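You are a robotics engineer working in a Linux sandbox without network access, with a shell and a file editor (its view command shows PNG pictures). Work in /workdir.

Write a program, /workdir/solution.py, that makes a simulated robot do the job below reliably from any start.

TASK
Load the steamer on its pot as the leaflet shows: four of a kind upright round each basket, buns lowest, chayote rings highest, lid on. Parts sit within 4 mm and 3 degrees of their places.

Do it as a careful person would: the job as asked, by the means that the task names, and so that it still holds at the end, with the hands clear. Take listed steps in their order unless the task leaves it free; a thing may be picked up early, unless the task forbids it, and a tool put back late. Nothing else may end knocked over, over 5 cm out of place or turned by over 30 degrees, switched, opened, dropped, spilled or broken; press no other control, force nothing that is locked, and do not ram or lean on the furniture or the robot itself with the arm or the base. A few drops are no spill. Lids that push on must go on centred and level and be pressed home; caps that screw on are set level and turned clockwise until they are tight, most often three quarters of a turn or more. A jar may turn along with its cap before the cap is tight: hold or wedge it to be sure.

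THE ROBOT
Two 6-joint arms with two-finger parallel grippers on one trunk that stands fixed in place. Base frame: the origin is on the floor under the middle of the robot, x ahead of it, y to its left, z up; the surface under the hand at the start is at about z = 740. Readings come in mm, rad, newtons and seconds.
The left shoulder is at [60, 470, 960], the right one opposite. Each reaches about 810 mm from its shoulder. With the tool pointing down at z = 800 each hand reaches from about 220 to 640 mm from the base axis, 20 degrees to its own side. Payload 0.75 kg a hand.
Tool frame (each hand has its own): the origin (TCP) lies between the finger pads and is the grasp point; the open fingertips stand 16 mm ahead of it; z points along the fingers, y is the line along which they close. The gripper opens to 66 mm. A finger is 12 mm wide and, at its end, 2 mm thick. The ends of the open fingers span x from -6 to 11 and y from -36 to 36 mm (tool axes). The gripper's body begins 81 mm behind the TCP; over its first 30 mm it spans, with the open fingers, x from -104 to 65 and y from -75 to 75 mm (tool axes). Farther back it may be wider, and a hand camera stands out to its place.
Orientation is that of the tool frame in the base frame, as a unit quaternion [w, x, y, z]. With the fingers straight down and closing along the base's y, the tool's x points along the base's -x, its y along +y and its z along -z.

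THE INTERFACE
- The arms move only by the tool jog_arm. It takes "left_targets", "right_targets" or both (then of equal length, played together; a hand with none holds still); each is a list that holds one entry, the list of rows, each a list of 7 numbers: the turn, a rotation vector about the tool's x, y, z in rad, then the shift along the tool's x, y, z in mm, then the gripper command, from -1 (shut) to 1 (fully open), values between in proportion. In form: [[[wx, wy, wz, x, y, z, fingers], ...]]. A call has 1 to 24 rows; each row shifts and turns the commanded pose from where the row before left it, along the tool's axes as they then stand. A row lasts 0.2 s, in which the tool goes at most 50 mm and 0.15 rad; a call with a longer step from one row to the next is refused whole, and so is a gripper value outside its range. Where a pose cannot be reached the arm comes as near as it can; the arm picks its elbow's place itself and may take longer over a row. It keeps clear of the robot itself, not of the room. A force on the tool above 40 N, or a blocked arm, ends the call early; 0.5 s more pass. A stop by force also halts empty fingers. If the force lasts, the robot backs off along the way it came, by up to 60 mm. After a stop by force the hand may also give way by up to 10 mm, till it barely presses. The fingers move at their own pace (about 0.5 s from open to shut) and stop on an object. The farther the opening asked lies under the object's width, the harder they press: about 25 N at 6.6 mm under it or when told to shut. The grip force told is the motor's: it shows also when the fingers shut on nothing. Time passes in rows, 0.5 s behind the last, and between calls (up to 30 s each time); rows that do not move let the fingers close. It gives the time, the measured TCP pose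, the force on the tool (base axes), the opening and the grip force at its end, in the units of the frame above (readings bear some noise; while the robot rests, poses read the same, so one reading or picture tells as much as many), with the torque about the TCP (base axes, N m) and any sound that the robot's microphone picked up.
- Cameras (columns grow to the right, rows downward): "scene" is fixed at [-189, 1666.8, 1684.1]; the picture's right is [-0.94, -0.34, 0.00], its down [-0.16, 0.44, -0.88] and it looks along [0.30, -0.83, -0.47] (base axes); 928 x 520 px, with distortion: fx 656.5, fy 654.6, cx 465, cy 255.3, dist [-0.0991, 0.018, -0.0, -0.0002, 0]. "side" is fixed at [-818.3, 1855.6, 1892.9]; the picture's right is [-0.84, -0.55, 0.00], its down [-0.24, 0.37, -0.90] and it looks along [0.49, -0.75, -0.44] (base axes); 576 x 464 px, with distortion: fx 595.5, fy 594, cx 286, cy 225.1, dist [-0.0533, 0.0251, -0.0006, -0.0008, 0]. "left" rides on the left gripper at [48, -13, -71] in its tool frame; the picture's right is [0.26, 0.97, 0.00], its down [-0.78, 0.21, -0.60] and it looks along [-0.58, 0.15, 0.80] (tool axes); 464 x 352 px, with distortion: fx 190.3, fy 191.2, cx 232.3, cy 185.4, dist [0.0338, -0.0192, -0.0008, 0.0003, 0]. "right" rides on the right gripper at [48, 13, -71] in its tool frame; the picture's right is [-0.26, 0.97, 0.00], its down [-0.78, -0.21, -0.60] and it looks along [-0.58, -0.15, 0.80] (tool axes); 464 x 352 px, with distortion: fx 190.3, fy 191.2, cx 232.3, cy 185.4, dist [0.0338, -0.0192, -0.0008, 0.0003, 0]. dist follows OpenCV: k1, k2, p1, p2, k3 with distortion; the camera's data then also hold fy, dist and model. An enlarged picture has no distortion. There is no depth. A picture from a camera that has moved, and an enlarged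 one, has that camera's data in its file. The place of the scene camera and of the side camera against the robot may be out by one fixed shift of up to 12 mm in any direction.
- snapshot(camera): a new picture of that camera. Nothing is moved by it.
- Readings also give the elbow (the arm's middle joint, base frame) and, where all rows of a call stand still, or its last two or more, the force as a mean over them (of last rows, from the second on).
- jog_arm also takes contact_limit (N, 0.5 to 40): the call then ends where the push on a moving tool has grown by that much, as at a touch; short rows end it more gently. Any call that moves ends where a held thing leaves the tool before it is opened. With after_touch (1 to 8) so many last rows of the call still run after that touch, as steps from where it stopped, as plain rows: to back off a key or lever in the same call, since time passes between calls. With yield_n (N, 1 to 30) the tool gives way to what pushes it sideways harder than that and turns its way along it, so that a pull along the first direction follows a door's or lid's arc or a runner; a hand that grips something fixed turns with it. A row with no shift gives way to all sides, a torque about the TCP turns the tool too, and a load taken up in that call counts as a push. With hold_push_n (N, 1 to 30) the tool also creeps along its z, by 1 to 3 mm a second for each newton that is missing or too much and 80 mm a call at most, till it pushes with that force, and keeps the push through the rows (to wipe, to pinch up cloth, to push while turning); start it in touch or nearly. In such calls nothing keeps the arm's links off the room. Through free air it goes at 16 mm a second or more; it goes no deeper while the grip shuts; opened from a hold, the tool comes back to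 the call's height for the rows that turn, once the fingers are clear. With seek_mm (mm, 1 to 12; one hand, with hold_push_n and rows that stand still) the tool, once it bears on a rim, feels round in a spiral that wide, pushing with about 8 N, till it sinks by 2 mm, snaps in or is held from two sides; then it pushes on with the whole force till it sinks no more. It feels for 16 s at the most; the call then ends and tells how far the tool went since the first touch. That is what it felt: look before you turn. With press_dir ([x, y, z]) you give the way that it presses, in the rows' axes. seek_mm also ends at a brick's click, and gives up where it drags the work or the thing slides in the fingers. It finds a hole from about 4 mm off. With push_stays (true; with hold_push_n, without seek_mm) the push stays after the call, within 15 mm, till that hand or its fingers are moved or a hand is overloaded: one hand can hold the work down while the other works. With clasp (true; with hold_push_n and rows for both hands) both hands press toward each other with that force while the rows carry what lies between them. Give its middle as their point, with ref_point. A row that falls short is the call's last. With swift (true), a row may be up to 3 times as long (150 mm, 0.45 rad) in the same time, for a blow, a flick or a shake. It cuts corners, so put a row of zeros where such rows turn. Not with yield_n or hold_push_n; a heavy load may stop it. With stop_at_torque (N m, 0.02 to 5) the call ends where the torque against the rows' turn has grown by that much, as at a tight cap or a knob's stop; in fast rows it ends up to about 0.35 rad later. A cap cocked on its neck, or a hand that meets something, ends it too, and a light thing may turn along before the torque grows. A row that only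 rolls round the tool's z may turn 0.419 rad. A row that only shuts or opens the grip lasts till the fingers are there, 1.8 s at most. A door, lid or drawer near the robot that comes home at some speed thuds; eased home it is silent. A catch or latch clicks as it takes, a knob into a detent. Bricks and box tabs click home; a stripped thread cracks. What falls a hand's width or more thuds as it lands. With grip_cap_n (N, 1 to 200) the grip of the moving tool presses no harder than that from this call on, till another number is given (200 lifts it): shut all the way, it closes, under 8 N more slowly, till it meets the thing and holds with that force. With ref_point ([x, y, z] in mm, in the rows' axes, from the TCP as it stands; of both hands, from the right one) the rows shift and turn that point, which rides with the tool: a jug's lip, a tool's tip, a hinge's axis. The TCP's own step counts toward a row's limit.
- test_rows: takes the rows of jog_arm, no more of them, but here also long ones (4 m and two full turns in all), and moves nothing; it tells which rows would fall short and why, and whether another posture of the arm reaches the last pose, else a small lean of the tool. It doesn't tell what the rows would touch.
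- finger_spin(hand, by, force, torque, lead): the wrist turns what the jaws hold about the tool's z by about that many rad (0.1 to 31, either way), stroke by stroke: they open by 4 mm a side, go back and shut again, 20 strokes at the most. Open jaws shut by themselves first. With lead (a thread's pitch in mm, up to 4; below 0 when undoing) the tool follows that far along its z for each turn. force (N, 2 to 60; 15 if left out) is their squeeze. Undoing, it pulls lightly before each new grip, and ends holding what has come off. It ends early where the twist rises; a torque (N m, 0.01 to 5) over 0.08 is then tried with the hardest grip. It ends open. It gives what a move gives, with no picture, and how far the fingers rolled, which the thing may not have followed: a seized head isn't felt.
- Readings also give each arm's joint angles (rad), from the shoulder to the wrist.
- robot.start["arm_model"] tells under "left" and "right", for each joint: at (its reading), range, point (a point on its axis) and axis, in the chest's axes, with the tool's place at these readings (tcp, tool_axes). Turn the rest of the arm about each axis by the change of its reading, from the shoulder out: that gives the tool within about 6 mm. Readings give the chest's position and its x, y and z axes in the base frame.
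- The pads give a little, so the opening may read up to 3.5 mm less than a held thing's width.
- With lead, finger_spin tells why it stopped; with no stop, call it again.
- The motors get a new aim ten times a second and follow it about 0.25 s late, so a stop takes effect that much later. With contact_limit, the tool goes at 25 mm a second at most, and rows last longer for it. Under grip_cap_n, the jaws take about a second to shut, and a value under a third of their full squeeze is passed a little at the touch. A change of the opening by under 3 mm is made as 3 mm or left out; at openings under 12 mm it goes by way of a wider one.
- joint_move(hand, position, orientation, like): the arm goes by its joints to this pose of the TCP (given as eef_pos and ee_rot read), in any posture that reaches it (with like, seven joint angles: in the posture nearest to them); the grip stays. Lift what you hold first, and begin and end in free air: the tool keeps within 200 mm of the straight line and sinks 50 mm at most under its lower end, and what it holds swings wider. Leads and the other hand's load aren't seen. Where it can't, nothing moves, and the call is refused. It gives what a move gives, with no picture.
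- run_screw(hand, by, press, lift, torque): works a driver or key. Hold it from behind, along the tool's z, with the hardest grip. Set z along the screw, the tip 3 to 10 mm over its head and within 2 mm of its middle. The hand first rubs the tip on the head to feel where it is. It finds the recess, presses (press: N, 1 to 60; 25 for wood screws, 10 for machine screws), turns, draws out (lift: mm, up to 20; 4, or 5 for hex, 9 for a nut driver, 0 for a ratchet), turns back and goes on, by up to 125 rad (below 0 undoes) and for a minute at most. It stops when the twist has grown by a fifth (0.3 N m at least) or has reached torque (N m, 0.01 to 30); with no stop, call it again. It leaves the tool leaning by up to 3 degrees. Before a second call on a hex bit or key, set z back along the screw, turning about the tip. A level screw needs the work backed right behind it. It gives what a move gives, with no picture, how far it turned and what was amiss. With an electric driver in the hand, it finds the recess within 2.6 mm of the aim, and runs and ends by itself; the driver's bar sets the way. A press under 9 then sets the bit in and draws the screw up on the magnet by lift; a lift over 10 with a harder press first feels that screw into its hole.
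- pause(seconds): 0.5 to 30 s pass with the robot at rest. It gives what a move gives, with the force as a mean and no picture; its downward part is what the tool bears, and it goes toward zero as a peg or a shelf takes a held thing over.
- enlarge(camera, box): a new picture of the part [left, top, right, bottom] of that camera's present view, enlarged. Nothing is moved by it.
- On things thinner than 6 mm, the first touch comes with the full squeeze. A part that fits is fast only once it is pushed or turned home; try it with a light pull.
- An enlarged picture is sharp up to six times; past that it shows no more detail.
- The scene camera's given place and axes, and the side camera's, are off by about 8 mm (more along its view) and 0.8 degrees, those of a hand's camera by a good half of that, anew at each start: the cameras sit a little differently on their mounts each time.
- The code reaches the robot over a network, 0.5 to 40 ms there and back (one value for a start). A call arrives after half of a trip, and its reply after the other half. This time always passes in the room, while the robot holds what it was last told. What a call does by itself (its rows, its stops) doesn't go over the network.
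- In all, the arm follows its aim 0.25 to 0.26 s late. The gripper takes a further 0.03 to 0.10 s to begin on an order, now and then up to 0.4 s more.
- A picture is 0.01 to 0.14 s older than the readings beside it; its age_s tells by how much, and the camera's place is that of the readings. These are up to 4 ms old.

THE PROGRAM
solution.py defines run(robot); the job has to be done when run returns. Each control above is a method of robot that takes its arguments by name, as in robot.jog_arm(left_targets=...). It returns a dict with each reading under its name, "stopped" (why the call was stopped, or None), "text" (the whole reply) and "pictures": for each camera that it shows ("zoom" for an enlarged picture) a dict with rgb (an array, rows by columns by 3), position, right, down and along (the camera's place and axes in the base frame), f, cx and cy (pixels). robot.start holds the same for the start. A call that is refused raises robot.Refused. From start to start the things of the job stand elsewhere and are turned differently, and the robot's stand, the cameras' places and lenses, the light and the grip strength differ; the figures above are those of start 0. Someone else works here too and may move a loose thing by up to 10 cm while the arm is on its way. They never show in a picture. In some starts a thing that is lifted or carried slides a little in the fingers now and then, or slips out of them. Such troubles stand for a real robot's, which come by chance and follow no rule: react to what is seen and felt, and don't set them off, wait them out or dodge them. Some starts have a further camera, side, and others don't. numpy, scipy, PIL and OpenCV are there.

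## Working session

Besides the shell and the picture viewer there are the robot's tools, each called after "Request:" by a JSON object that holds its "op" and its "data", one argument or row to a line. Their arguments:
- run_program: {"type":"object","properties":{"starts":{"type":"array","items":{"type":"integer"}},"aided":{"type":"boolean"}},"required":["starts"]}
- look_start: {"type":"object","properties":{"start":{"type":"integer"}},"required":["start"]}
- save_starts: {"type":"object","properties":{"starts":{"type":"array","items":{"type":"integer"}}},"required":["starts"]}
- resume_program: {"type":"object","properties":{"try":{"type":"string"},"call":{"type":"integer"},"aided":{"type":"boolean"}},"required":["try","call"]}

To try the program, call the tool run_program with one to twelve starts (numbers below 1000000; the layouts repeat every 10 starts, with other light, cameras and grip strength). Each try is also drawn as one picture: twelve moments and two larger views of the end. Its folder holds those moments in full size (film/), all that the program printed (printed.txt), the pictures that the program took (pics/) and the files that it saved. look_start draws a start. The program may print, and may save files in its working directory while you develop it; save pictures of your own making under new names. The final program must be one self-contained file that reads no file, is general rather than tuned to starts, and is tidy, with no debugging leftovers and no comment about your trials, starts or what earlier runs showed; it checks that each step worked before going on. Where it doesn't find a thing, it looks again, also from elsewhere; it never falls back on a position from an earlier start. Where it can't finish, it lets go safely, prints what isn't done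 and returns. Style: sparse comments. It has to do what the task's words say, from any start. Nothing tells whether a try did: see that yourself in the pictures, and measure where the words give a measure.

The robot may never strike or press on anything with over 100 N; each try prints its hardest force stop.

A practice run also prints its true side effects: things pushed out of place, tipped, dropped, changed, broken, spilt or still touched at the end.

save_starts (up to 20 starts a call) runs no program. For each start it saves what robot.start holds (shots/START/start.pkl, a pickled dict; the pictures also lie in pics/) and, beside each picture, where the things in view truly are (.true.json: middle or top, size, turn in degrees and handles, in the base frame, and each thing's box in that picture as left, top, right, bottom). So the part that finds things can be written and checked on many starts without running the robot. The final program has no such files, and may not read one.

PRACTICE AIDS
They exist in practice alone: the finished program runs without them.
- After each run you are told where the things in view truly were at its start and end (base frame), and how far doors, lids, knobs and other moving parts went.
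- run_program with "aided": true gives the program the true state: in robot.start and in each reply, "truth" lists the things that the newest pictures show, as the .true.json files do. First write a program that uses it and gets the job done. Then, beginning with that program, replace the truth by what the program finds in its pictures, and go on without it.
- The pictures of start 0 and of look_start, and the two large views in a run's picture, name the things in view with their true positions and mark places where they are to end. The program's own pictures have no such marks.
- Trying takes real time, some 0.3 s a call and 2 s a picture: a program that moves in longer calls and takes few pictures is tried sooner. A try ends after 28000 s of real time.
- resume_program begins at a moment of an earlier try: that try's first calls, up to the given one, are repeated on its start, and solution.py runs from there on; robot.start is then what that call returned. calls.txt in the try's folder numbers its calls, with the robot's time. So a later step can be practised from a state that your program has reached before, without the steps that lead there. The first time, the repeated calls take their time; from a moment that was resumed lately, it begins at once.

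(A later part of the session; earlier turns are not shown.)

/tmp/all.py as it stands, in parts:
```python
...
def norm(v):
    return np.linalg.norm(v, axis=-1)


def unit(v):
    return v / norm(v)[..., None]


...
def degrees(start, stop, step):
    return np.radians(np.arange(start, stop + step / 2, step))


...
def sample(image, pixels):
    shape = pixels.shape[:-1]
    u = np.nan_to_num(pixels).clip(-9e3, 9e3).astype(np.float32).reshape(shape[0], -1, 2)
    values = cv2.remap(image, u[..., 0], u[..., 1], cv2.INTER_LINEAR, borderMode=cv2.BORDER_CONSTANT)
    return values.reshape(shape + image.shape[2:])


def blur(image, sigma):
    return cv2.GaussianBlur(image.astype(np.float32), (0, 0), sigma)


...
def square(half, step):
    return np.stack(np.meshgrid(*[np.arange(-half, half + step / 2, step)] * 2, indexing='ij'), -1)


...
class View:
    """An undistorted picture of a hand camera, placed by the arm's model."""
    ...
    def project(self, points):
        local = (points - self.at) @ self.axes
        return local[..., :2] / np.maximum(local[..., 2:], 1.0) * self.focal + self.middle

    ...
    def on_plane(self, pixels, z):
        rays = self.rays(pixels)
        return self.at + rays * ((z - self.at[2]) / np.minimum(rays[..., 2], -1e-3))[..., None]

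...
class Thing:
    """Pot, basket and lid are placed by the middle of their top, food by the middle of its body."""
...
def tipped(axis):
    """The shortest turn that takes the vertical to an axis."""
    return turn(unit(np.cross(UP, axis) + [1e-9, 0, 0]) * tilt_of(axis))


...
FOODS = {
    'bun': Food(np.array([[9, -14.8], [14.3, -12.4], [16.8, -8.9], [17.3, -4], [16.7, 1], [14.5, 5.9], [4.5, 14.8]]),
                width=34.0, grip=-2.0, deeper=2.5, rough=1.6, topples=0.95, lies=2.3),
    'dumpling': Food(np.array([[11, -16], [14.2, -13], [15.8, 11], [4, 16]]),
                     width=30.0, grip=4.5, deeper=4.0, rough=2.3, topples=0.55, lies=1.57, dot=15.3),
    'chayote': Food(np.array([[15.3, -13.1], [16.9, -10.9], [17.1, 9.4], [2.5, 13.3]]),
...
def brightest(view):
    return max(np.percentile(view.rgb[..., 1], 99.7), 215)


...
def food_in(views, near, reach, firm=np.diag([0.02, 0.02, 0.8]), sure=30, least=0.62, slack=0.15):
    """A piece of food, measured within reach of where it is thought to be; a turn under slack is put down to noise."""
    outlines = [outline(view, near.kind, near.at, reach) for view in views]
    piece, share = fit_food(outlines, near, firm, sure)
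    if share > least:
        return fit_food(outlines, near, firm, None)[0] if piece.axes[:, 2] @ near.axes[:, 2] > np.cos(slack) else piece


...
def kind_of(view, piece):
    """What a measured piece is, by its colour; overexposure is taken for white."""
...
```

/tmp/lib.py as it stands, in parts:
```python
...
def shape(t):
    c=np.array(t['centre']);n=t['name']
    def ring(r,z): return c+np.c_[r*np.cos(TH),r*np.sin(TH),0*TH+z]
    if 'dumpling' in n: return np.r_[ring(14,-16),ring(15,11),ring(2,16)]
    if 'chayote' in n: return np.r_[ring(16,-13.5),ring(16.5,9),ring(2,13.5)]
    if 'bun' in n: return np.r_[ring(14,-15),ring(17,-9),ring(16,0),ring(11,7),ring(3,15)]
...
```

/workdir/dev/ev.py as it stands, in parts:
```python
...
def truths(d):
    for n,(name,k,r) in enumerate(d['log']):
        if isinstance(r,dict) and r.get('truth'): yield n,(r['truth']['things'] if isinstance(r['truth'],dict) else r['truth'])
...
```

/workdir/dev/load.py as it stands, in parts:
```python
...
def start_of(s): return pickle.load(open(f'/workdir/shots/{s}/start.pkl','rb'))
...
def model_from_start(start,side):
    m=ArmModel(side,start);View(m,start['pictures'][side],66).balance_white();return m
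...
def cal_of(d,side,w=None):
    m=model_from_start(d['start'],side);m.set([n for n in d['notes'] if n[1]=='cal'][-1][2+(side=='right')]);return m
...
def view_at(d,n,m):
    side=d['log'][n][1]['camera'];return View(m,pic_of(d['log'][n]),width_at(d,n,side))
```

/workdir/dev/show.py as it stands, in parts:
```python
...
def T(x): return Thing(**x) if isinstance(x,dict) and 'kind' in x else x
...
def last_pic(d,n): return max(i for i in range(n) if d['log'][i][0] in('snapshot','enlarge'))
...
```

View /workdir/v/s203a.png

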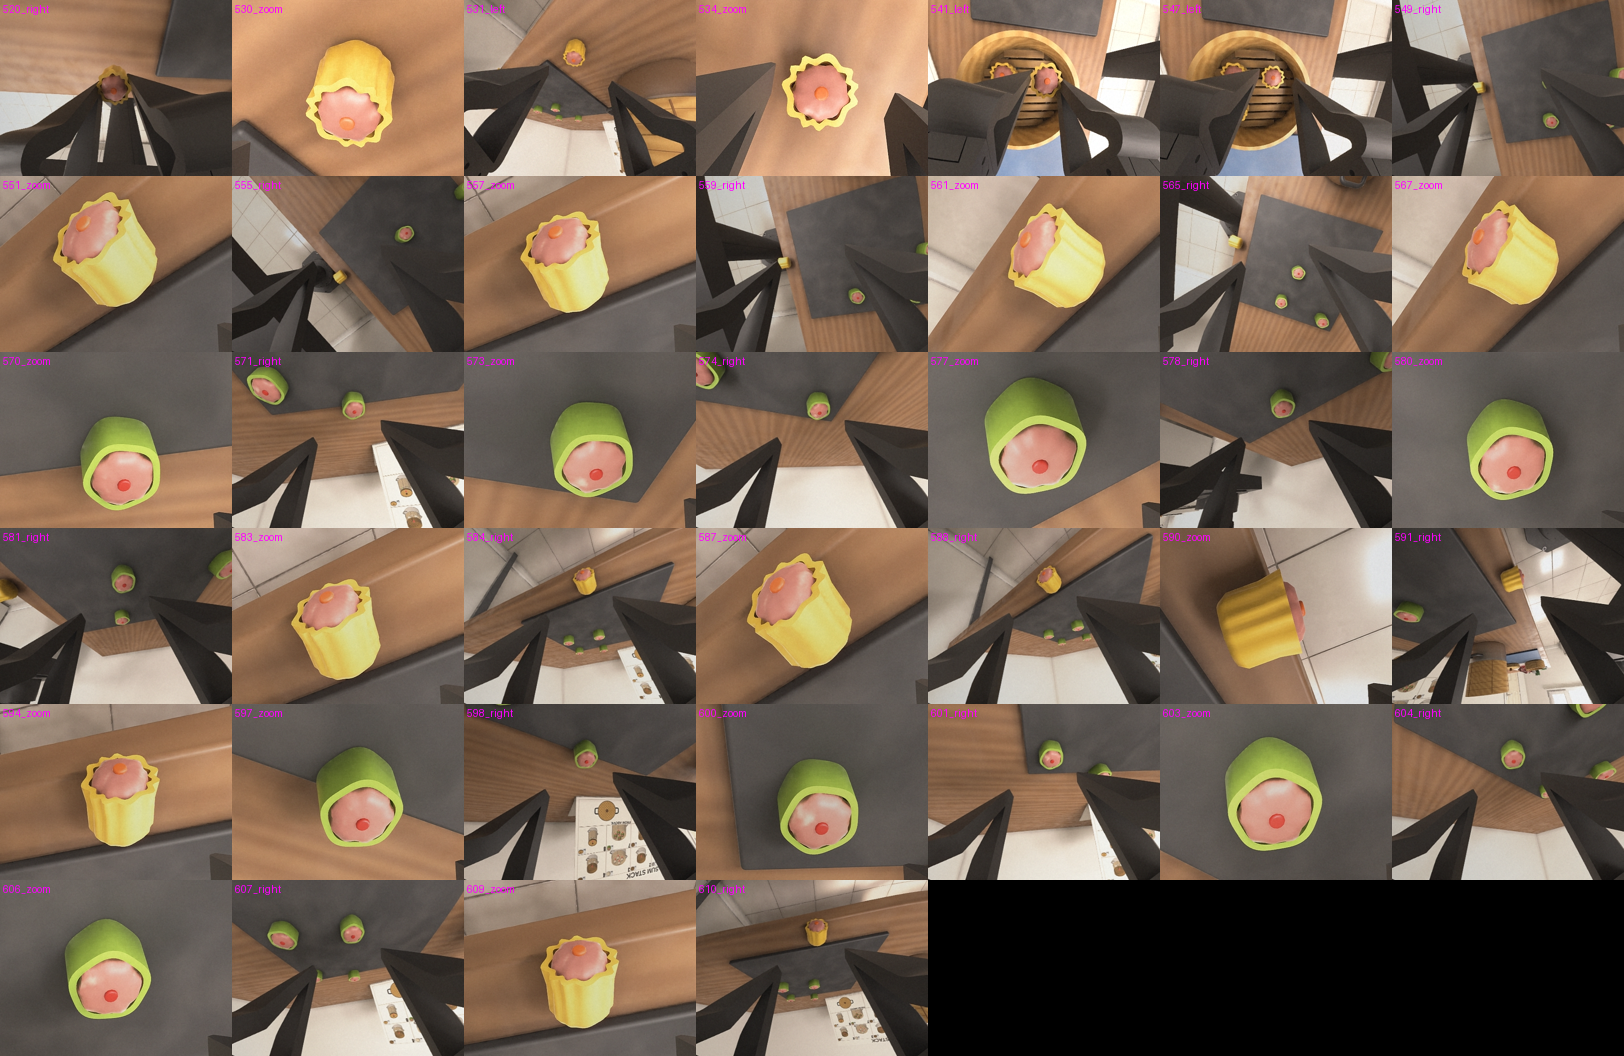

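```bash
cd /workdir; cat src/b_view.py; cat /tmp/rp.py | head -60; cat runs/027_start203/pics/551_zoom.json
```

```text
# ---------------------------------------------------------------- pictures

def sample(image, pixels):
    shape = pixels.shape[:-1]
    u = np.nan_to_num(pixels).clip(-9e3, 9e3).astype(np.float32).reshape(shape[0], -1, 2)
    values = cv2.remap(image, u[..., 0], u[..., 1], cv2.INTER_LINEAR, borderMode=cv2.BORDER_CONSTANT)
    return values.reshape(shape + image.shape[2:])


def blur(image, sigma):
    return cv2.GaussianBlur(image.astype(np.float32), (0, 0), sigma)


def blur_within(image, mask, sigma):
    return blur(image * mask, sigma) / (blur(mask, sigma) + 1e-6)


def disc(inner, outer, step):
    radius = np.hypot(*np.mgrid[-outer:outer + step / 2:step, -outer:outer + step / 2:step])
    kernel = (radius >= inner) & (radius <= outer)
    return kernel.astype(np.float32) / kernel.sum()


def square(half, step):
    return np.stack(np.meshgrid(*[np.arange(-half, half + step / 2, step)] * 2, indexing='ij'), -1)


def circle(centre, radius, count=120, axis=UP):
    across = unit(np.cross([0.0, 1.0, 0.0], axis))
    angle = np.linspace(0, 2 * np.pi, count, endpoint=False)[:, None]
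    return centre + radius * (np.cos(angle) * across + np.sin(angle) * np.cross(axis, across))


class View:
    """An undistorted picture of a hand camera, placed by the arm's model."""

    def __init__(self, model, picture, width):
        self.model, self.width = model, width
        self.q = model.joints_of_picture(picture)
        self.focal = np.array([picture['f'], picture.get('fy', picture['f'])])
        self.middle = np.array([picture['cx'], picture['cy']])
        self.zoom = picture['f'] / model.lens[0]
        K = np.array([[self.focal[0], 0, self.middle[0]], [0, self.focal[1], self.middle[1]], [0, 0, 1]])
        self.size = picture['rgb'].shape[1::-1]
        distortion = np.array(picture.get('dist', np.zeros(5)))
        maps = cv2.initUndistortRectifyMap(K, distortion, None, K, self.size, cv2.CV_32FC1)
        self.rgb = cv2.remap(picture['rgb'], *maps, cv2.INTER_CUBIC, borderMode=cv2.BORDER_REPLICATE) * model.white
        self.inside = (maps[0] > 1) & (maps[0] < self.size[0] - 2) & (maps[1] > 1) & (maps[1] < self.size[1] - 2)
        red, green, blue = cv2.split(np.log(blur(self.rgb, 0.7) + 4))
        self.redness, self.yellowness, self.light = red - green, green - blue, np.log(self.rgb.max(2) + 10)
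        self.place()

    def place(self, margin=2.0):
        self.at, self.axes = self.model.camera(self.q)
        self.tcp, self.tool = self.model.pose(self.q)
        self.free = self.inside.astype(np.float32)
        s = np.array([-margin, 20, 40, 55, 72])
        inner, outer, front, back = finger_faces(self.width, s)
        for side in (-1, 1):
            points = [np.c_[x, side * y, 16 - s]
                      for x in (front + margin, back - margin) for y in (inner - margin, outer + margin)]
            self.hide(self.tcp + np.concatenate(points) @ self.tool.T)

    def hide(self, points):
        """Takes the hull of some points out of the usable part of the picture."""
        cv2.fillConvexPoly(self.free, cv2.convexHull(self.project(points).clip(-3e3, 3e3).round().astype(np.int32)), 0)

    def project(self, points):
        local = (points - self.at) @ self.axes
        return local[..., :2] / np.maximum(local[..., 2:], 1.0) * self.focal + self.middle

    def local_rays(self, pixels):
        flat = (np.asarray(pixels) - self.middle) / self.focal
        return np.concatenate([flat, np.ones_like(flat[..., :1])], -1)

    def rays(self, pixels):
        return self.local_rays(pixels) @ self.axes.T

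    def on_plane(self, pixels, z):
        rays = self.rays(pixels)
        return self.at + rays * ((z - self.at[2]) / np.minimum(rays[..., 2], -1e-3))[..., None]

    def sees(self, points):
        return sample(self.free, self.project(points)) > 0.99

    def steepness(self, point):
        return unit(self.at - point)[..., 2]

    def plan_view(self, centre, half, step):
        """The level square round a point: its points, their pixels and where they are in sight."""
        points = centre + square(half, step) @ np.eye(2, 3)
        pixels = self.project(points)
        return points, pixels, (sample(self.free, pixels) > 0.99) & (self.steepness(points) > 0.42)

    def bamboo(self):
        return (self.redness > 0) & (self.redness < 0.4) & (self.yellowness > 0.13 + 0.8 * self.redness)

    def wood(self):
        return (self.redness > 0.07) & (self.yellowness > 0.06) & ~self.bamboo()

    def balance_white(self):
        """Takes the camera's colour cast from the fingers, which are grey."""
        self.place(-1.5)
        colours = self.rgb[self.inside & (self.free == 0) & (self.light > 3.5) & (self.light < 4.8)] + 4
        self.model.white = np.median(colours[:, 1:2] / colours, 0).astype(np.float32)


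# ---------------------------------------------------------------- rims

@dataclass
class Sighting:
    """Rays from a camera to a rim; share is the part of the rim in sight that they cover."""
    view: View
    centre: np.ndarray
    axis: np.ndarray
    radius: float
    rays: np.ndarray
    weights: np.ndarray
    share: float


def rim_edges(view, centre, axis, band, reach):
    """Rays to the middle of a rim's top face, sought within reach pixels of where it should be."""
    points = [circle(centre, radius, axis=axis) for radius in band]
    outer, inner = (view.project(p) for p in points)
    along = np.roll(outer, -1, 0) - np.roll(outer, 1, 0)
    normals = unit(along[:, ::-1] * [1, -1] + 1e-9)
    normals *= np.sign(((outer - inner) * normals).sum(1))[:, None] * view.zoom
    seen = view.sees(points[0]) & view.sees(points[1])
    if seen.sum() < 12:
        return None
    outer, inner, normals, points = outer[seen], inner[seen], normals[seen], [p[seen] for p in points]
    steps = np.arange(-reach - 2, reach + 2.01, 0.25)
    profiles = [sample(view.rgb, edge[:, None] + steps[:, None] * normals[:, None]) for edge in (outer, inner)]
    slopes = [4 * gaussian_filter1d(profile, 2.5, axis=1, order=1) for profile in profiles]
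    strengths = [norm(slope) / 1.7 for slope in slopes]
    # A lit inner wall can be as bright as the rim; the outer edge then counts alone where it is an outline.
    alone = 0.15 * (band == BASKET_BAND) * (((points[0] - centre) * (view.at - points[0])).sum(1) < 0)
    if band == BASKET_BAND:
        strengths[1] = np.maximum(slopes[1][..., :2].mean(2), 0)
    both = strengths[0] * np.maximum(strengths[1], alone[:, None] * strengths[0]) * (np.abs(steps) <= reach)
    near = np.abs(np.arange(len(steps)) - both.argmax(1)[:, None]) <= 6
    rows, shifts, heights = np.arange(len(outer)), [], []
    for strength in strengths:
        k = np.where(near, strength, -1).argmax(1).clip(1, len(steps) - 2)
        a, b, c = strength[rows, k - 1], strength[rows, k], strength[rows, k + 1]
        shifts.append(steps[k] + 0.125 * np.clip((a - c) / (a - 2 * b + c - 1e-9), -4, 4))
        heights.append(b)
    bleed = np.average(shifts[0] - shifts[1], weights=np.min(heights, 0).clip(0.01, 6) ** 2) / 2
    shift = np.where(heights[1] < np.minimum(alone * heights[0], 3), shifts[0] - bleed, np.mean(shifts, 0))
    heights[1] = np.maximum(heights[1], alone * heights[0])
    middle = view.project((points[0] + points[1]) / 2) + shift[:, None] * normals
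    per_mm = ((outer - inner) * normals).sum(1) / (band[0] - band[1]) / view.zoom ** 2
    contrast = np.sqrt(heights[0] * heights[1])
    good = (contrast > 2.5) & (np.min(heights, 0) > 0.8)
    return view.local_rays(middle[good]), (np.minimum(per_mm, 2.0) * np.minimum(contrast / 8, 1))[good], seen.sum()


def rim_misses(at, rays, centre, axis, radius):
    reach = (centre - at) @ axis / (rays @ axis)
    return norm(at + rays * reach[:, None] - centre) - radius


def tilted(x):
    return np.array([x[0], x[1], np.sqrt(1 - min(x[0] ** 2 + x[1] ** 2, 0.9))])


def fit_rim(views, centre, band, loose=(10, 10, 10, 0.05, 0.05), reaches=(7, 4, 2, 1.5), axis=UP):
    """Middle and axis of a rim near a guess, with what each view shows of it."""
    guess = np.r_[centre, axis[:2]]
    x = guess.copy()
    for reach in reaches:
        found = [(view, rim_edges(view, x[:3], tilted(x[3:]), band, reach)) for view in views]
        found = [(view, *edges) for view, edges in found if edges and len(edges[0]) > 10]
        if not found:
            return None

        def misses(x):
            return [rim_misses(view.at, rays @ view.axes.T, x[:3], tilted(x[3:]), np.mean(band)) * weights
                    for view, rays, weights, _ in found]

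        x = least_squares(lambda x: np.concatenate(misses(x) + [0.5 * (x - guess) / loose]), x, loss='cauchy',
                          f_scale=max(reach / 4, 0.5), x_scale=[1, 1, 1, 0.02, 0.02], max_nfev=15).x
    sightings = []
    for (view, rays, weights, tried), miss in zip(found, misses(x)):
        good = np.abs(miss) < 0.6
        share = good.sum() / tried
        sightings.append(Sighting(view, x[:3], tilted(x[3:]), np.mean(band), rays[good], weights[good], share))
    return x[:3], tilted(x[3:]), sightings


def peaks(score, floor, apart):
    score = score.copy()
    for _ in range(10):
        i, j = np.unravel_index(score.argmax(), score.shape)
        if score[i, j] < floor:
            return
        yield i, j
        score[max(i - apart, 0):i + apart, max(j - apart, 0):j + apart] = -np.inf


def find_rims(view, band, centre, half, unsure):
    """Rims of one kind in a level square; unsure is the camera's possible error of aim."""
    step = 2.0
    points, pixels, seen = view.plan_view(centre, half, step)
    radius = np.hypot(*np.mgrid[-50:51, -50:51]) * step

    def mean_under(image, kernel, least):
        cover = fftconvolve(seen.astype(np.float32), kernel / kernel.sum(), 'same')
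        return fftconvolve(image * seen, kernel / kernel.sum(), 'same') / np.maximum(cover, least)

    sizes = np.arange(-1, 1.01, 0.25) * unsure * 100 if unsure > 0.01 else [0.0]
    if band == BASKET_BAND:
        green = np.log(sample(view.rgb[..., 1], pixels) + 20)
        ridge = np.clip(blur(green, 0.8) - blur(green, 3), -0.04, 0.08) / 0.08 * sample(blur(view.bamboo(), 1), pixels)
        scores = [mean_under(ridge, 1.0 * (np.abs(radius - 72 - size) < 2.2), 0.7) for size in sizes]
    else:
        grey = sample(np.clip((0.28 - np.abs(view.redness + view.yellowness)) / 0.12, 0, 1), pixels)
        scores = [mean_under(grey, 1.0 * (np.abs(radius - 70 - size) < 6), 0.7)
                  - 1.5 * mean_under(grey, 1.0 * (np.abs(radius - 86 - size) < 6), 0.3) for size in sizes]
    found = []
    for i, j in peaks(np.max(scores, 0), 0.2, 25):
        scale = 1 + sizes[np.argmax([score[i, j] for score in scores])] / 74
        loose = np.array([10, 10, 5, 0.03, 0.03]) + unsure * np.array([100, 100, 200, 1, 1])
        fit = fit_rim([view], view.at + (points[i, j] - view.at) / scale, band, loose, (6, 4, 3, 2, 1.5))
        if fit and fit[2][0].share > 0.65 and len(fit[2][0].rays) > 45:
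            sighting = fit[2][0]
            sighting.centre = view.on_plane(view.project(fit[0]), centre[2])
            if all(norm(sighting.centre - other.centre) > 100 for other in found):
                found.append(sighting)
    return found
import sys
exec(open('/workdir/dev/load.py').read())
G={};exec(compile(open('/workdir/solution.py').read(),'solution.py','exec'),G)
class R2(Replay):
    worst=0
    def __getattr__(s,name):
        f=Replay.__getattr__(s,name)
        def call(**k):
            if s.n<len(s.d['log']) and s.d['log'][s.n][0]==name:
                k0=s.d['log'][s.n][1]
                for a in k:
                    if isinstance(k[a],list):
                        if a not in k0 or np.shape(k[a])!=np.shape(k0[a]): raise Replay.End(f'{s.n} shape {a}')
                        e=np.abs(np.array(k[a])-k0[a]).max();s.worst=max(s.worst,e)
                        if e>1.01: raise Replay.End(f'{s.n} differs {a} {e}')
            r=f(**k);r.setdefault('text','');return r
        return call
for run in sys.argv[1:]:
    r=R2(run)
    try: G['run'](r)
    except Replay.End as e: print('END',e)
    print(run,r.n,len(r.d['log']),r.worst)
{"position": [232.7, -106.6, 888.2], "right": [0.6201, 0.7705, 0.1474], "down": [0.3162, -0.4174, 0.852], "along": [0.718, -0.4818, -0.5024], "f": 806.4, "cx": 161.8, "cy": 502.2, "age_s": 0.028}
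```

```bash
cd /workdir; grep -n "white" src/*.py; sed -n 1,400p src/g_ware.py | grep -n "def seek" -A22; grep -n "def lose" -A12 src/*.py; ls dev; ls /tmp/*.py | tr '\n' ' '
```

```text
src/a_geo.py:202:        self.white = np.ones(3, np.float32)
src/b_view.py:49:        self.rgb = cv2.remap(picture['rgb'], *maps, cv2.INTER_CUBIC, borderMode=cv2.BORDER_REPLICATE) * model.white
src/b_view.py:103:    def balance_white(self):
src/b_view.py:107:        self.model.white = np.median(colours[:, 1:2] / colours, 0).astype(np.float32)
src/c_b_food.py:136:        white = brightest(view)
src/c_b_food.py:137:        glare = ramp(rgb[..., 1] / white, 0.86, 0.95) * ramp(rgb[..., 1] - rgb[..., 0], -14, -4)
src/c_b_food.py:138:        body = np.max([body, glare, ramp(rgb.min(-1) / white, 0.78, 0.9)], 0)
src/c_b_food.py:245:    """What a measured piece is, by its colour; overexposure is taken for white."""
src/c_b_food.py:246:    red, yellow = -np.diff(np.log(np.minimum(colours_of(view, piece, 16), 255 * view.model.white.min()) + 4)).T
src/e_arm.py:94:        self.view_of(robot.start['pictures'][side]).balance_white()
47:    def seek(self, thing, look):
48-        """Gives a thing up if a look shows a new one of its kind, which is then taken to be it."""
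49-        self.loose.remove(thing)
50-        known = self.loose[:]
51-        look()
52-        if any(other.kind == thing.kind and other not in known for other in self.loose):
53-            raise Trouble(f'a {thing.kind} has been moved')
54-        self.loose.append(thing)
55-
56-    def take(self, arm, thing, p, R, opening, rise):
57-        """Hovers over a thing, corrects the grip at p, R by a last look, and shuts the fingers on it."""
58-        food = FOODS.get(thing.kind)
59-        arm.preset_fingers(opening)
60-        for _ in range(2):
61-            self.move(arm, p + rise * (UP if food else thing.axes[:, 2]), R, gap=110 if food else 35)
62-            if food:
63-                seen = food_in([arm.look_closely(surroundings(thing))], thing, 15, np.diag([0.02, 0.02, 2.0]), 150,
64-                               0.35 if thing in self.served else 0.5, 0.4)
65-            else:
66-                seen = ware_in(arm.look(), [thing], (6, 6, 1, 0.004, 0.004), 10)
67-            self.log('hover', arm.side, thing, seen)
68-            if not seen or norm(seen.at - thing.at) > 15 or seen.tilt > thing.tilt + 0.5:
69-                raise Trouble(f'a {thing.kind} is not where it was')
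src/g_ware.py:41:    def lose(self, thing, why):
src/g_ware.py-42-        for things in (self.loose, self.served):
src/g_ware.py-43-            if thing in things:
src/g_ware.py-44-                things.remove(thing)
src/g_ware.py-45-        raise Trouble(f'a {thing.kind} {why}')
src/g_ware.py-46-
src/g_ware.py-47-    def seek(self, thing, look):
src/g_ware.py-48-        """Gives a thing up if a look shows a new one of its kind, which is then taken to be it."""
src/g_ware.py-49-        self.loose.remove(thing)
src/g_ware.py-50-        known = self.loose[:]
src/g_ware.py-51-        look()
src/g_ware.py-52-        if any(other.kind == thing.kind and other not in known for other in self.loose):
src/g_ware.py-53-            raise Trouble(f'a {thing.kind} has been moved')
acc.py
an1.py
an2.py
an3.py
an4.py
base0.py
build.sh
chaos.py
cook.py
ev.py
exp0.py
exp1.py
exp2.py
exp3.py
exp4.py
exp5.py
final.py
keys.py
kin0.py
kinds.pkl
load.py
nofood.py
probe.py
rel.py
rim0.py
served.pkl
served_cases.pkl
show.py
spy.py
stk.py
sub.py
truepose.py
/tmp/a.py /tmp/all.py /tmp/e1.py /tmp/e2.py /tmp/e3.py /tmp/e4.py /tmp/e5.py /tmp/e6.py /tmp/final_v1.py /tmp/k1.py /tmp/k2.py /tmp/k3.py /tmp/k4.py /tmp/k5.py /tmp/k6.py /tmp/k7.py /tmp/k8.py /tmp/lib.py /tmp/m1.py /tmp/m2.py /tmp/m3.py /tmp/m4.py /tmp/m5.py /tmp/m6.py /tmp/m7.py /tmp/m8.py /tmp/n1.py /tmp/n2.py /tmp/n3.py /tmp/n4.py /tmp/n5.py /tmp/old.py /tmp/old_rim.py /tmp/p1.py /tmp/p2.py /tmp/q.py /tmp/rp.py /tmp/rp_old.py /tmp/sheet.py /tmp/t.py /tmp/t1.py /tmp/t2.py /tmp/t3.py /tmp/t4.py /tmp/t5.py /tmp/t6.py /tmp/t7.py /tmp/u1.py /tmp/u10.py /tmp/u11.py /tmp/u12.py /tmp/u13.py /tmp/u14.py /tmp/u15.py /tmp/u16.py /tmp/u17.py /tmp/u18.py /tmp/u19.py /tmp/u2.py /tmp/u20.py /tmp/u21.py /tmp/u22.py /tmp/u23.py /tmp/u24.py /tmp/u25.py /tmp/u26.py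 /tmp/u27.py /tmp/u28.py /tmp/u29.py /tmp/u3.py /tmp/u4.py /tmp/u5.py /tmp/u6.py /tmp/u7.py /tmp/u8.py /tmp/u9.py /tmp/v1.py /tmp/v10.py /tmp/v11.py /tmp/v12.py /tmp/v13.py /tmp/v2.py /tmp/v3.py /tmp/v4.py /tmp/v5.py /tmp/v6.py /tmp/v7.py /tmp/v8.py /tmp/v9.py /tmp/w1.py /tmp/w10.py /tmp/w11.py /tmp/w2.py /tmp/w3.py /tmp/w4.py /tmp/w5.py /tmp/w6.py /tmp/w7.py /tmp/w8.py /tmp/w9.py /tmp/x1.py /tmp/x10.py /tmp/x11.py /tmp/x12.py /tmp/x13.py /tmp/x14.py /tmp/x2.py /tmp/x3.py /tmp/x4.py /tmp/x5.py /tmp/x6.py /tmp/x7.py /tmp/x8.py /tmp/x9.py /tmp/y1.py /tmp/y10.py /tmp/y11.py /tmp/y2.py /tmp/y3.py /tmp/y4.py /tmp/y5.py /tmp/y6.py /tmp/y7.py /tmp/y8.py /tmp/y9.py /tmp/z1.py /tmp/z2.py /tmp/z3.py /tmp/z4.py /tmp/z5.py /tmp/z6.py /tmp/z7.py /tmp/z8.py /tmp/z9.py 
```

```bash
cd /workdir; cat dev/load.py; cat dev/build.sh; cat dev/spy.py; cat > /tmp/c1.py <<'EOF'
import numpy as np, json, cv2, glob
from PIL import Image
G={};exec(compile(open('/workdir/solution.py').read(),'solution.py','exec'),G)
d='/workdir/runs/027_start203/pics/'
def pic(n):
    j=json.load(open(d+n+'.json')); j['rgb']=np.array(Image.open(d+n+'.png').convert('RGB')); return j
for n in ['551_zoom','557_zoom','561_zoom','583_zoom','609_zoom','530_zoom','570_zoom','606_zoom']:
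    p=pic(n); rgb=p['rgb']; h,w=rgb.shape[:2]
    print(n,rgb.shape,[tuple(int(v) for v in rgb[int(h*y),int(w*0.5)]) for y in (0.3,0.4,0.5,0.55,0.6,0.65,0.7)],rgb.reshape(-1,3).max(0))
EOF
python3 /tmp/c1.py; ls runs/027_start203/pics | head; grep -ln kinds.pkl /tmp/*.py dev/*.py
```

```text
import glob,pickle,time,sys,json,os
def _src(upto='z'):
    return ''.join(open(f).read() for f in sorted(glob.glob('/workdir/src/?_*.py')) if os.path.basename(f)[0]<=upto)
exec(compile(_src(),'/tmp/all.py','exec'));open('/tmp/all.py','w').write(_src())
np.set_printoptions(precision=2,suppress=True,linewidth=200)
def sheet(ims,cols=4,name='a',scale=1):
    ims=[np.clip(i,0,255).astype(np.uint8) for i in ims];ims=[i if i.ndim==3 else np.dstack([i]*3) for i in ims]
    H=max(i.shape[0] for i in ims);W=max(i.shape[1] for i in ims)
    ims=[np.pad(i,((0,H-i.shape[0]),(0,W-i.shape[1]),(0,0))) for i in ims]
    while len(ims)%cols: ims.append(ims[0]*0)
    im=np.vstack([np.hstack(ims[i:i+cols]) for i in range(0,len(ims),cols)])
    if scale!=1: im=cv2.resize(im,None,fx=scale,fy=scale,interpolation=cv2.INTER_AREA if scale<1 else cv2.INTER_CUBIC)
    cv2.imwrite(f'/workdir/v/{name}.png',im[...,::-1])
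def dots(im,u,col=(0,255,0),r=0,k=1):
    for p in np.reshape(u,(-1,2)):
        if np.abs(p).max()<5000: cv2.circle(im,(int(round((p[0]+.5)*k-.5)),int(round((p[1]+.5)*k-.5))),r,col,-1)
def start_of(s): return pickle.load(open(f'/workdir/shots/{s}/start.pkl','rb'))
def truth_of(s):
    th={}
    for f in glob.glob(f'/workdir/shots/{s}/pics/*.true.json'):
        for t in json.load(open(f))['things']: th[(t['name'],tuple(t['centre']))]=t
    return list(th.values())
def spy(run):
    d=pickle.load(open(glob.glob(f'/workdir/runs/{run}/spy.pkl')[0],'rb'));return d
def pic_of(entry):
    p=list(entry[2]['pictures'].values())[0];return {**p,'rgb':cv2.imdecode(p['rgb'],1)}
def aims_of(d,side):
    out=[];p=R=None
    for n,(name,k,r) in enumerate(d['log']):
        if name=='joint_move' and k['hand']==side:
            w,x,y,z=k['orientation'];p=np.array(k['position']);R=Rotation.from_quat([x,y,z,w]).as_matrix();A=[solve_chain(p-SHOULDER[side],R)]
        elif name=='jog_arm' and side+'_targets' in k:
            A=[]
            for row in k[side+'_targets'][0]:
                p=p+R@row[3:6];R=R@turn(row[:3]);A.append(solve_chain(p-SHOULDER[side],R))
        elif name=='pause' and p is not None: A=[solve_chain(p-SHOULDER[side],R)]
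        else: continue
        pp,RR=read_pose(r,side);out.append((n,np.array(A),solve_chain(pp-SHOULDER[side],RR),r))
    return out

def model_from_start(start,side):
    m=ArmModel(side,start);View(m,start['pictures'][side],66).balance_white();return m
class Replay:
    """Feeds a logged try back to the program; raises End where the log is used up or the calls differ."""
    class Refused(Exception): pass
    class End(BaseException): pass
    def __init__(s,run): s.d=spy(run);s.start=s.d['start'];s.n=0;s.notes=[];s.t=0
    @property
    def log(s): return range(s.n)
    def __getattr__(s,name):
        def call(**k):
            if s.n>=len(s.d['log']) or s.d['log'][s.n][0]!=name: raise Replay.End(f'{s.n} {name}')
            r=s.d['log'][s.n][2];s.n+=1
            if isinstance(r,str): raise s.Refused(r)
            return {**r,'pictures':{c:{**p,'rgb':cv2.imdecode(p['rgb'],1)} for c,p in r['pictures'].items()}}
        return call
def pics(d,side=None): return [(n,pic_of(e)) for n,e in enumerate(d['log']) if e[0] in('snapshot','enlarge') and side in(None,e[1]['camera'])]
def cal_of(d,side,w=None):
    m=model_from_start(d['start'],side);m.set([n for n in d['notes'] if n[1]=='cal'][-1][2+(side=='right')]);return m
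def width_at(d,n,side):
    return [e[2][side+'_gripper_width'] for e in d['log'][:n] if isinstance(e[2],dict) and side+'_gripper_width' in e[2]][-1]
def view_at(d,n,m):
    side=d['log'][n][1]['camera'];return View(m,pic_of(d['log'][n]),width_at(d,n,side))
#!/bin/bash
cd /workdir; cat src/?_*.py > solution.py; for f in "$@"; do cat dev/$f.py >> solution.py; done; python3 -m py_compile solution.py && wc -l solution.py


import pickle as _pk, time as _tm
np.set_printoptions(precision=1, suppress=True, linewidth=200)
def plain(x):
    if isinstance(x, (list, tuple)): return type(x)(plain(i) for i in x)
    if isinstance(x, dict): return {k: plain(v) for k, v in x.items()}
    if isinstance(x, (Thing, Grip)): return dict(x.__dict__)
    return x
class Spy:
    def __init__(s, robot):
        s.r = robot; s.start = robot.start; s.Refused = robot.Refused; s.log = []; s.notes = []; s.truth = {}; s.t = 0
    def __getattr__(s, name):
        f = getattr(s.r, name)
        def call(**k):
            try: r = f(**k)
            except s.r.Refused as e:
                print('REFUSED', name, e); s.log.append((name, k, str(e))); raise
            keep = {a: b for a, b in r.items() if a not in ('text', 'pictures')}
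            keep['pictures'] = {c: {**p, 'rgb': cv2.imencode('.png', p['rgb'])[1]} for c, p in r.get('pictures', {}).items()}
            if r.get('stopped'): keep['text'] = r['text']
            s.t = r.get('t', s.t); s.log.append((name, k, keep)); s.last = r
            return r
        return call
    def save(s):
        s.notes = plain(s.notes)
        _pk.dump(dict(start={k: v for k, v in s.start.items() if k != 'text'}, log=s.log, notes=s.notes), open('spy.pkl', 'wb'))

def log(self, *a):
    import copy
    self.robot.notes.append((len(self.robot.log), *copy.deepcopy(a)))
    if a[0] == 'T': print(*a)
Scene.log = log
go = run

def run(robot):
    import traceback
    robot = Spy(robot)
    try: go(robot)
    except Exception as e:
        open('trace.txt', 'w').write(traceback.format_exc()); print('EXC', repr(e), [f'{f.name}:{f.lineno}' for f in traceback.extract_tb(e.__traceback__)][-4:])
    finally: robot.save()
551_zoom (354, 464, 3) [(201, 136, 118), (211, 212, 146), (211, 213, 152), (213, 212, 145), (211, 203, 113), (211, 185, 88), (211, 181, 86)] [236 221 184]
557_zoom (354, 464, 3) [(226, 207, 186), (228, 196, 182), (228, 228, 167), (227, 229, 174), (225, 225, 168), (227, 227, 158), (227, 224, 140)] [253 236 196]
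561_zoom (354, 464, 3) [(234, 205, 186), (234, 196, 176), (233, 224, 125), (232, 228, 145), (230, 207, 108), (232, 223, 124), (247, 226, 155)] [255 239 219]
583_zoom (354, 464, 3) [(217, 194, 91), (217, 176, 158), (219, 193, 114), (215, 216, 156), (215, 215, 146), (217, 214, 135), (216, 211, 118)] [242 230 193]
609_zoom (354, 464, 3) [(143, 102, 72), (215, 113, 54), (207, 137, 120), (206, 138, 119), (218, 196, 95), (215, 187, 86), (211, 187, 88)] [237 224 188]
530_zoom (354, 464, 3) [(239, 185, 69), (247, 218, 103), (193, 118, 90), (248, 214, 197), (249, 184, 161), (247, 173, 151), (249, 162, 106)] [255 252 218]
570_zoom (354, 464, 3) [(88, 84, 77), (126, 146, 66), (169, 193, 81), (212, 229, 105), (230, 172, 152), (231, 168, 150), (229, 159, 141)] [255 241 200]
606_zoom (354, 464, 3) [(140, 162, 69), (160, 181, 67), (225, 199, 182), (226, 171, 154), (225, 161, 143), (223, 86, 71), (225, 158, 140)] [249 237 199]
000_left.json
000_left.png
000_right.json
000_right.png
000_scene.json
000_scene.png
000_side.json
000_side.png
006_left.json
006_left.png
/tmp/k1.py
/tmp/k2.py
/tmp/x2.py
```

```bash
cd /workdir; cat /tmp/k1.py; echo ------; cat /tmp/k2.py; echo ------; cat /tmp/x2.py; ls runs/*/spy.pkl | wc -l; ls runs/*/spy.pkl | sed 's/runs.//; s/.spy.pkl//' | tr '\n' ' '; sed -n 85,135p src/e_arm.py
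```

```text
exec(open('/workdir/dev/ev.py').read().split("if __name__=='__main__':\n  for run")[0])
def kind(t): return next((k for k in FOODS if k in t['name']),None)
out=[]
for run in sorted(sum([glob.glob('/workdir/runs/'+a) for a in sys.argv[1:]],[])):
    run=run.split('/')[-1]
    try: d=spy(run);M={s:cal_of(d,s) for s in('left','right')}
    except Exception as e: continue
    tr=dict(truths(d));piv=None
    for n in d['notes']:
        if n[1]=='watch': piv=n[4]['at']
        if n[1]=='align': M['right'].swing(piv,np.radians(n[2]))
        if n[1]=='examine' and n[4]:
            k=last_pic(d,n[0]);tt=[t for t in tr.get(k,[]) if kind(t)];seen=T(n[4])
            t=min(tt,key=lambda t:norm((t['centre']-seen.at)[:2])) if tt else None
            if t and norm((t['centre']-seen.at)[:2])>28: t=None
            v=view_at(d,k,M[n[2]]);flat=square(22,.7);pix=v.project(seen.at+flat@tipped(unit(v.at-seen.at))[:,:2].T)
            out.append(dict(run=run,k=k,as_=seen.kind,true=t and kind(t),tilt=t and t['tilt'],seen_tilt=np.degrees(seen.tilt),rgb=sample(v.rgb,pix),free=sample(v.free,pix)>.99,white=v.model.white,top=brightest(v)))
pickle.dump(out,open('/workdir/dev/kinds.pkl','wb'));print(len(out))
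------
exec(open('/workdir/dev/load.py').read())
D=pickle.load(open('/workdir/dev/kinds.pkl','rb'));flat=square(22,.7)
def feats(o,r=16):
    rgb=np.minimum(blur(o['rgb'],.7),255*o['white'].min())[(norm(flat)<r)&o['free']]
    R,G,B=np.log(rgb+4).T;red,yel=R-G,G-B
    return dict(green=((red<-.075)&(yel>.3)&(rgb[:,1]<240)).mean(),col=(red+yel>.3).mean(),pink=((red-yel>.05)&(red>.06)).mean(),yel=((yel-1.8*red>.1)).mean(),
      both=(((red-yel>.05)&(red>.06))|(yel-1.8*red>.1)).mean())
if __name__=='__main__':
  for k in list(FOODS)+[None]:
    F=[feats(o) for o in D if o['true']==k]
    print(k,len(F))
    for f in F[0]: print('   ',f,np.percentile([x[f] for x in F],[0,1,5,50,95,99,100]).round(3))
------
exec(open('/workdir/dev/show.py').read().split("if __name__")[0])
rows=[]
for run in sorted(glob.glob('/workdir/runs/01[5-7]_start*')):
    run=os.path.basename(run)
    try: d=spy(run);M={s:cal_of(d,s) for s in('left','right')}
    except Exception as e: continue
    for n in d['notes']:
        if n[1] in('examine',) and n[4] and n[4]['kind'] in FOODS:
            k=last_pic(d,n[0]);v=view_at(d,k,M[n[2]]);piece=T(n[4])
            tr=d['log'][k][2].get('truth')
            if not tr: continue
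            t=min(tr,key=lambda t:norm(np.array(t['centre'])-piece.at))
            flat = square(15, 1.0).reshape(-1, 2)
            points = piece.at + flat[norm(flat) < 15] @ tipped(unit(v.at - piece.at))[:, :2].T
            px=v.project(points[v.sees(points)])
            fil=colour_maps(v,'chayote',px)[1];g=sample(v.rgb,px)[:,1];r=sample(v.redness,px);y=sample(v.yellowness,px)
            ok=(fil<.3)
            ok&=g<=np.percentile(g[ok],35)
            rows.append((t["name"],np.percentile(r,10),np.percentile(y,70),np.percentile(r,5),np.percentile(r,20),np.degrees(piece.tilt),run,k))
pickle.dump(rows,open('/tmp/kinds.pkl','wb'))
import collections
by=collections.defaultdict(list)
for r in rows: by[r[0].rstrip('0123456789_ ')].append(r[1:6])
for k,a in by.items():
    a=np.array(a);print(k,len(a))
    for j,nm in enumerate(('red','yel','g','fil')): print('  ',nm,np.percentile(a[:,j],[0,2,10,50,90,98,100]).round(2))
109
009_start10 009_start11 009_start3 009_start6 010_start10 011_start0 011_start1 012_start3 012_start4 012_start7 012_start9 013_start4 013_start9 014_start19 014_start2 014_start5 014_start8 015_start0 015_start1 015_start4 015_start9 017_start0 017_start1 017_start2 017_start3 017_start4 017_start5 017_start6 017_start7 017_start8 017_start9 020_start0 020_start1 020_start2 020_start3 020_start4 020_start5 020_start6 020_start7 020_start8 020_start9 021_start100 021_start101 021_start102 021_start103 021_start104 021_start105 021_start106 021_start107 021_start108 021_start109 022_start100 022_start107 022_start112 022_start113 022_start114 022_start115 022_start116 022_start117 022_start118 022_start119 022_start120 022_start121 023_start100 023_start113 023_start121 023_start122 023_start123 023_start124 023_start125 023_start126 023_start127 023_start128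 023_start129 023_start130 024_start125 024_start131 024_start132 024_start133 024_start134 024_start135 024_start136 024_start137 024_start138 024_start139 024_start140 024_start141 025_start150 025_start151 025_start152 025_start153 025_start154 025_start155 025_start156 025_start157 025_start158 025_start159 026_start146 026_start149 026_start160 026_start161 026_start162 026_start163 026_start164 026_start165 026_start166 026_start167 026_start168 026_start169     def __init__(self, robot, side):
        self.robot, self.side = robot, side
        self.model = ArmModel(side, robot.start)
        self.shoulder = SHOULDER[side]
        self.fingers = 1.0
        self.mate = self.held = self.grip = self.origin = None
        self.load = np.zeros((0, 3))
        self.note(robot.start)
        self.aim, self.rows = None, 0
        self.view_of(robot.start['pictures'][side]).balance_white()

    def note(self, reply):
        signs = np.array([-1, 1, 1, -1, 1, -1]) if self.side == 'left' else 1
        q = np.array(reply[self.side + '_joint angles'])[[0, 1, 3, 4, 5, 6]] * signs
        p = chain(q)[0]
        slopes = (chain(q + 1e-4 * np.eye(6))[0] - p).T / 1e-4
        miss = reply[self.side + '_eef_pos'] - self.shoulder - p
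        self.q = q + slopes.T @ np.linalg.solve(slopes @ slopes.T + 200 ** 2 * np.eye(3), miss)
        self.width = reply[self.side + '_gripper_width']
        self.reply = reply

    def pose(self):
        return self.model.pose(self.q)

    def hold(self, thing):
        """Notes where a thing sits in the hand."""
        p, R = self.pose()
        self.held, self.grip = thing, Grip((p - thing.at) @ thing.axes, thing.axes.T @ R)
        self.load = (thing.hull() - p) @ R

    def let_go(self):
        self.held, self.load = None, np.zeros((0, 3))

    def holding(self):
        """The held thing, brought up to date with the hand's pose."""
        p, R = self.pose()
        self.held.at, self.held.axes = p + R @ self.grip.point, R @ self.grip.R.T
        return self.held

    def deck_gap(self, q):
        """Distance of the hand from the robot's deck, which the arms' feet make wider and higher."""
        p, R = chain(q)[:2]
        fingers, housing = gripper_points(56)
        points = carried(p + self.shoulder, R, np.concatenate([fingers[::11], housing]))
        foot = np.abs(points[..., 1]) > 370
        return corner_gap(points[..., 0] - 172 - 25 * foot, points[..., 2] - 833 - 35 * foot).min(-1)

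    def reaches(self, p, R, margin=0.0):
        q = self.model.joints(p, R)
        return (joint_margin(q) > margin) & (p[..., 0].min() > 400 or self.deck_gap(q) > 14)
```

```bash
cd /workdir; cat > /tmp/c2.py <<'EOF'
exec(open('/workdir/dev/ev.py').read().split("if __name__=='__main__':\n  for run")[0])
def kind(t): return next((k for k in FOODS if k in t['name']),None)
out=[]
for run in sorted(sum([glob.glob('/workdir/runs/'+a) for a in sys.argv[2:]],[])):
    run=run.split('/')[-1]
    try: d=spy(run);M={s:cal_of(d,s) for s in('left','right')}
    except Exception as e: print(run,'skip',repr(e)[:60]);continue
    tr=dict(truths(d))
    for n in d['notes']:
        items=[]
        if n[1] in('examine','hover') and n[4] and n[4]['kind'] in FOODS: items=[n[4]]
        if n[1]=='check': items=[x for x in n[3:] if isinstance(x,dict)]
        if not items: continue
        k=last_pic(d,n[0]);tt=[t for t in tr.get(k,[]) if kind(t)]
        side=d['log'][k][1]['camera'];v=view_at(d,k,M[side])
        for it in items:
            seen=T(it)
            t=min(tt,key=lambda t:norm((t['centre']-seen.at)*[1,1,1])) if tt else None
            if t and norm((t['centre']-seen.at)[:2])>22: t=None
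            flat=square(22,.7);pix=v.project(seen.at+flat@tipped(unit(v.at-seen.at))[:,:2].T)
            out.append(dict(run=run,k=k,what=n[1],as_=seen.kind,true=t and kind(t),seen_tilt=np.degrees(seen.tilt),rgb=sample(blur(v.rgb,.7),pix).astype(np.float16),free=sample(v.free,pix)>.99,white=v.model.white,top=brightest(v)))
pickle.dump(out,open(sys.argv[1],'wb'));print(len(out))
EOF
(python3 /tmp/c2.py /tmp/kA.pkl '01[57]_*' '02[012]_*' > /tmp/kA.log 2>&1 &) ; time python3 /tmp/c2.py /tmp/kB.pkl '02[3-6]_*'; sleep 20; cat /tmp/kA.log
```

```text
2126
2859
real	0m38.540s
user	0m36.621s
sys	0m1.241s
```

```bash
cd /workdir; cat > /tmp/c3.py <<'EOF'
exec(open('/workdir/dev/load.py').read())
d='/workdir/runs/027_start203/pics/'
def pic(n):
    j=json.load(open(d+n+'.json')); j['rgb']=cv2.imread(d+n+'.png')[...,::-1].copy(); return j
print(json.load(open(d+'000_right.json')))
print(os.listdir('/workdir/shots')[:50])
EOF
python3 /tmp/c3.py; sed -n 190,260p src/a_geo.py
```

```text
{'position': [309.4, -202.4, 1112.8], 'right': [0.2518, 0.9677, -0.0164], 'down': [0.7859, -0.1946, 0.5869], 'along': [0.5648, -0.1608, -0.8095], 'f': 190.3, 'cx': 232.3, 'cy': 185.4, 'fy': 191.2, 'dist': [0.0338, -0.0192, -0.0008, 0.0003, 0], 'model': 'radial', 'age_s': 0.031}
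['3', '8', '5', '17', '9', '2', '11', '13', '6', '14', '19', '7', '0', '10', '18', '15', '12', '16', '4', '1']
class ArmModel:
    """Where the hand and its camera truly are, given the joint readings."""

    # base shift, base tilt, joint offsets, give of joints 1 to 4 per N m, camera shift, camera turn
    SPREAD = np.r_[8, 8, 20, 0.006, 0.006, [0.015] * 3, [0.05] * 3, 0.0015, 0.0015, 0.004, 0.004, [4] * 3, [0.006] * 3]

    def __init__(self, side, start):
        p, R = read_pose(start, side)
        picture = start['pictures'][side]
        self.shoulder = SHOULDER[side]
        self.mount_at, self.mount_axes = R.T @ (picture['position'] - p), R.T @ picture_axes(picture)
        self.lens = np.array([picture['f'], picture['cx'], picture['cy']])
        self.white = np.ones(3, np.float32)
        self.set(np.zeros(len(self.SPREAD)))

    def set(self, errors):
        self.errors = errors
        e = errors * self.SPREAD
        self.base, self.base_axes = self.shoulder + e[:3], turn([e[3], e[4], 0])
        self.offsets, self.give = e[5:11], np.r_[0, e[11:15], 0]
        self.camera_at, self.camera_axes = self.mount_at + e[15:18], turn(e[18:21]) @ self.mount_axes

    def swing(self, pivot, angle):
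        """Turns the whole arm about a vertical line."""
        change = np.zeros(len(self.SPREAD))
        change[:3], change[5] = (about(2, angle) - np.eye(3)) @ (self.base - pivot), angle
        self.set(self.errors + change / self.SPREAD)

    def pose(self, q, torques=None):
        p, R = chain(q + self.offsets + self.give * (gravity_torques(q) if torques is None else torques))[:2]
        return self.base + p @ self.base_axes.T, self.base_axes @ R

    def camera(self, q, torques=None):
        p, R = self.pose(q, torques)
        return p + R @ self.camera_at, R @ self.camera_axes

    def joints(self, p, R):
        q = solve_chain((p - self.base) @ self.base_axes, self.base_axes.T @ R)
        straight = q[..., 2] <= ELBOW_STRAIGHT
        q = q - self.offsets - self.give * gravity_torques(q - self.offsets)
        q[..., 2] = np.where(straight, 0.0, q[..., 2])
        return q

    def joints_of_picture(self, picture):
        R = picture_axes(picture) @ self.mount_axes.T
        return solve_chain(np.asarray(picture['position']) - R @ self.mount_at - self.shoulder, R)
```

Request:
{"op": "save_starts", "data": {
  "starts": [203]
}}

```text
shots/203: start.pkl, pics/000_scene.true.json, pics/000_right.true.json, pics/000_left.true.json, pics/000_side.true.json
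```

```bash
cd /workdir; cat > /tmp/c3.py <<'EOF'
exec(open('/workdir/dev/load.py').read())
d='/workdir/runs/027_start203/pics/'
def pic(n):
    j=json.load(open(d+n+'.json')); j['rgb']=cv2.imread(d+n+'.png')[...,::-1].copy(); return j
m=model_from_start(start_of(203),'right');print(m.white)
out=[]
for n,true in [(551,'dumpling'),(557,'dumpling'),(561,'dumpling'),(567,'dumpling'),(583,'dumpling'),(587,'dumpling'),(590,'dumpling'),(594,'dumpling'),(609,'dumpling'),(570,'chayote'),(573,'chayote'),(577,'chayote'),(606,'chayote')]:
    v=View(m,pic(f'{n}_zoom'),66)
    at=v.on_plane(np.array([232.,177.]),756)
    res={}
    for kind in FOODS:
        s=food_in([v],Thing(kind,at,np.eye(3)),18,np.diag([0.02,0.02,0.02]),10)
        res[kind]=s and kind_of(v,s)
        if kind==true: seen=s
    print(n,true,res)
    if seen:
        flat=square(22,.7);pix=v.project(seen.at+flat@tipped(unit(v.at-seen.at))[:,:2].T)
        out.append(dict(run='027_203',k=n,what='examine',as_=true,true=true,seen_tilt=np.degrees(seen.tilt),rgb=sample(blur(v.rgb,.7),pix).astype(np.float16),free=sample(v.free,pix)>.99,white=v.model.white,top=brightest(v)))
pickle.dump(out,open('/tmp/kC.pkl','wb'))
EOF
python3 /tmp/c3.py
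```

```text
[0.92 1.   1.08]
551 dumpling {'bun': 'chayote', 'dumpling': 'chayote', 'chayote': 'chayote'}
557 dumpling {'bun': None, 'dumpling': 'chayote', 'chayote': None}
561 dumpling {'bun': 'chayote', 'dumpling': 'chayote', 'chayote': None}
567 dumpling {'bun': 'chayote', 'dumpling': 'chayote', 'chayote': 'chayote'}
583 dumpling {'bun': 'chayote', 'dumpling': 'chayote', 'chayote': None}
587 dumpling {'bun': 'dumpling', 'dumpling': 'dumpling', 'chayote': None}
590 dumpling {'bun': None, 'dumpling': 'dumpling', 'chayote': None}
594 dumpling {'bun': None, 'dumpling': 'chayote', 'chayote': None}
609 dumpling {'bun': None, 'dumpling': 'chayote', 'chayote': None}
570 chayote {'bun': None, 'dumpling': 'chayote', 'chayote': 'chayote'}
573 chayote {'bun': None, 'dumpling': 'chayote', 'chayote': 'chayote'}
577 chayote {'bun': None, 'dumpling': 'chayote', 'chayote': 'chayote'}
606 chayote {'bun': 'chayote', 'dumpling': 'chayote', 'chayote': 'chayote'}
```

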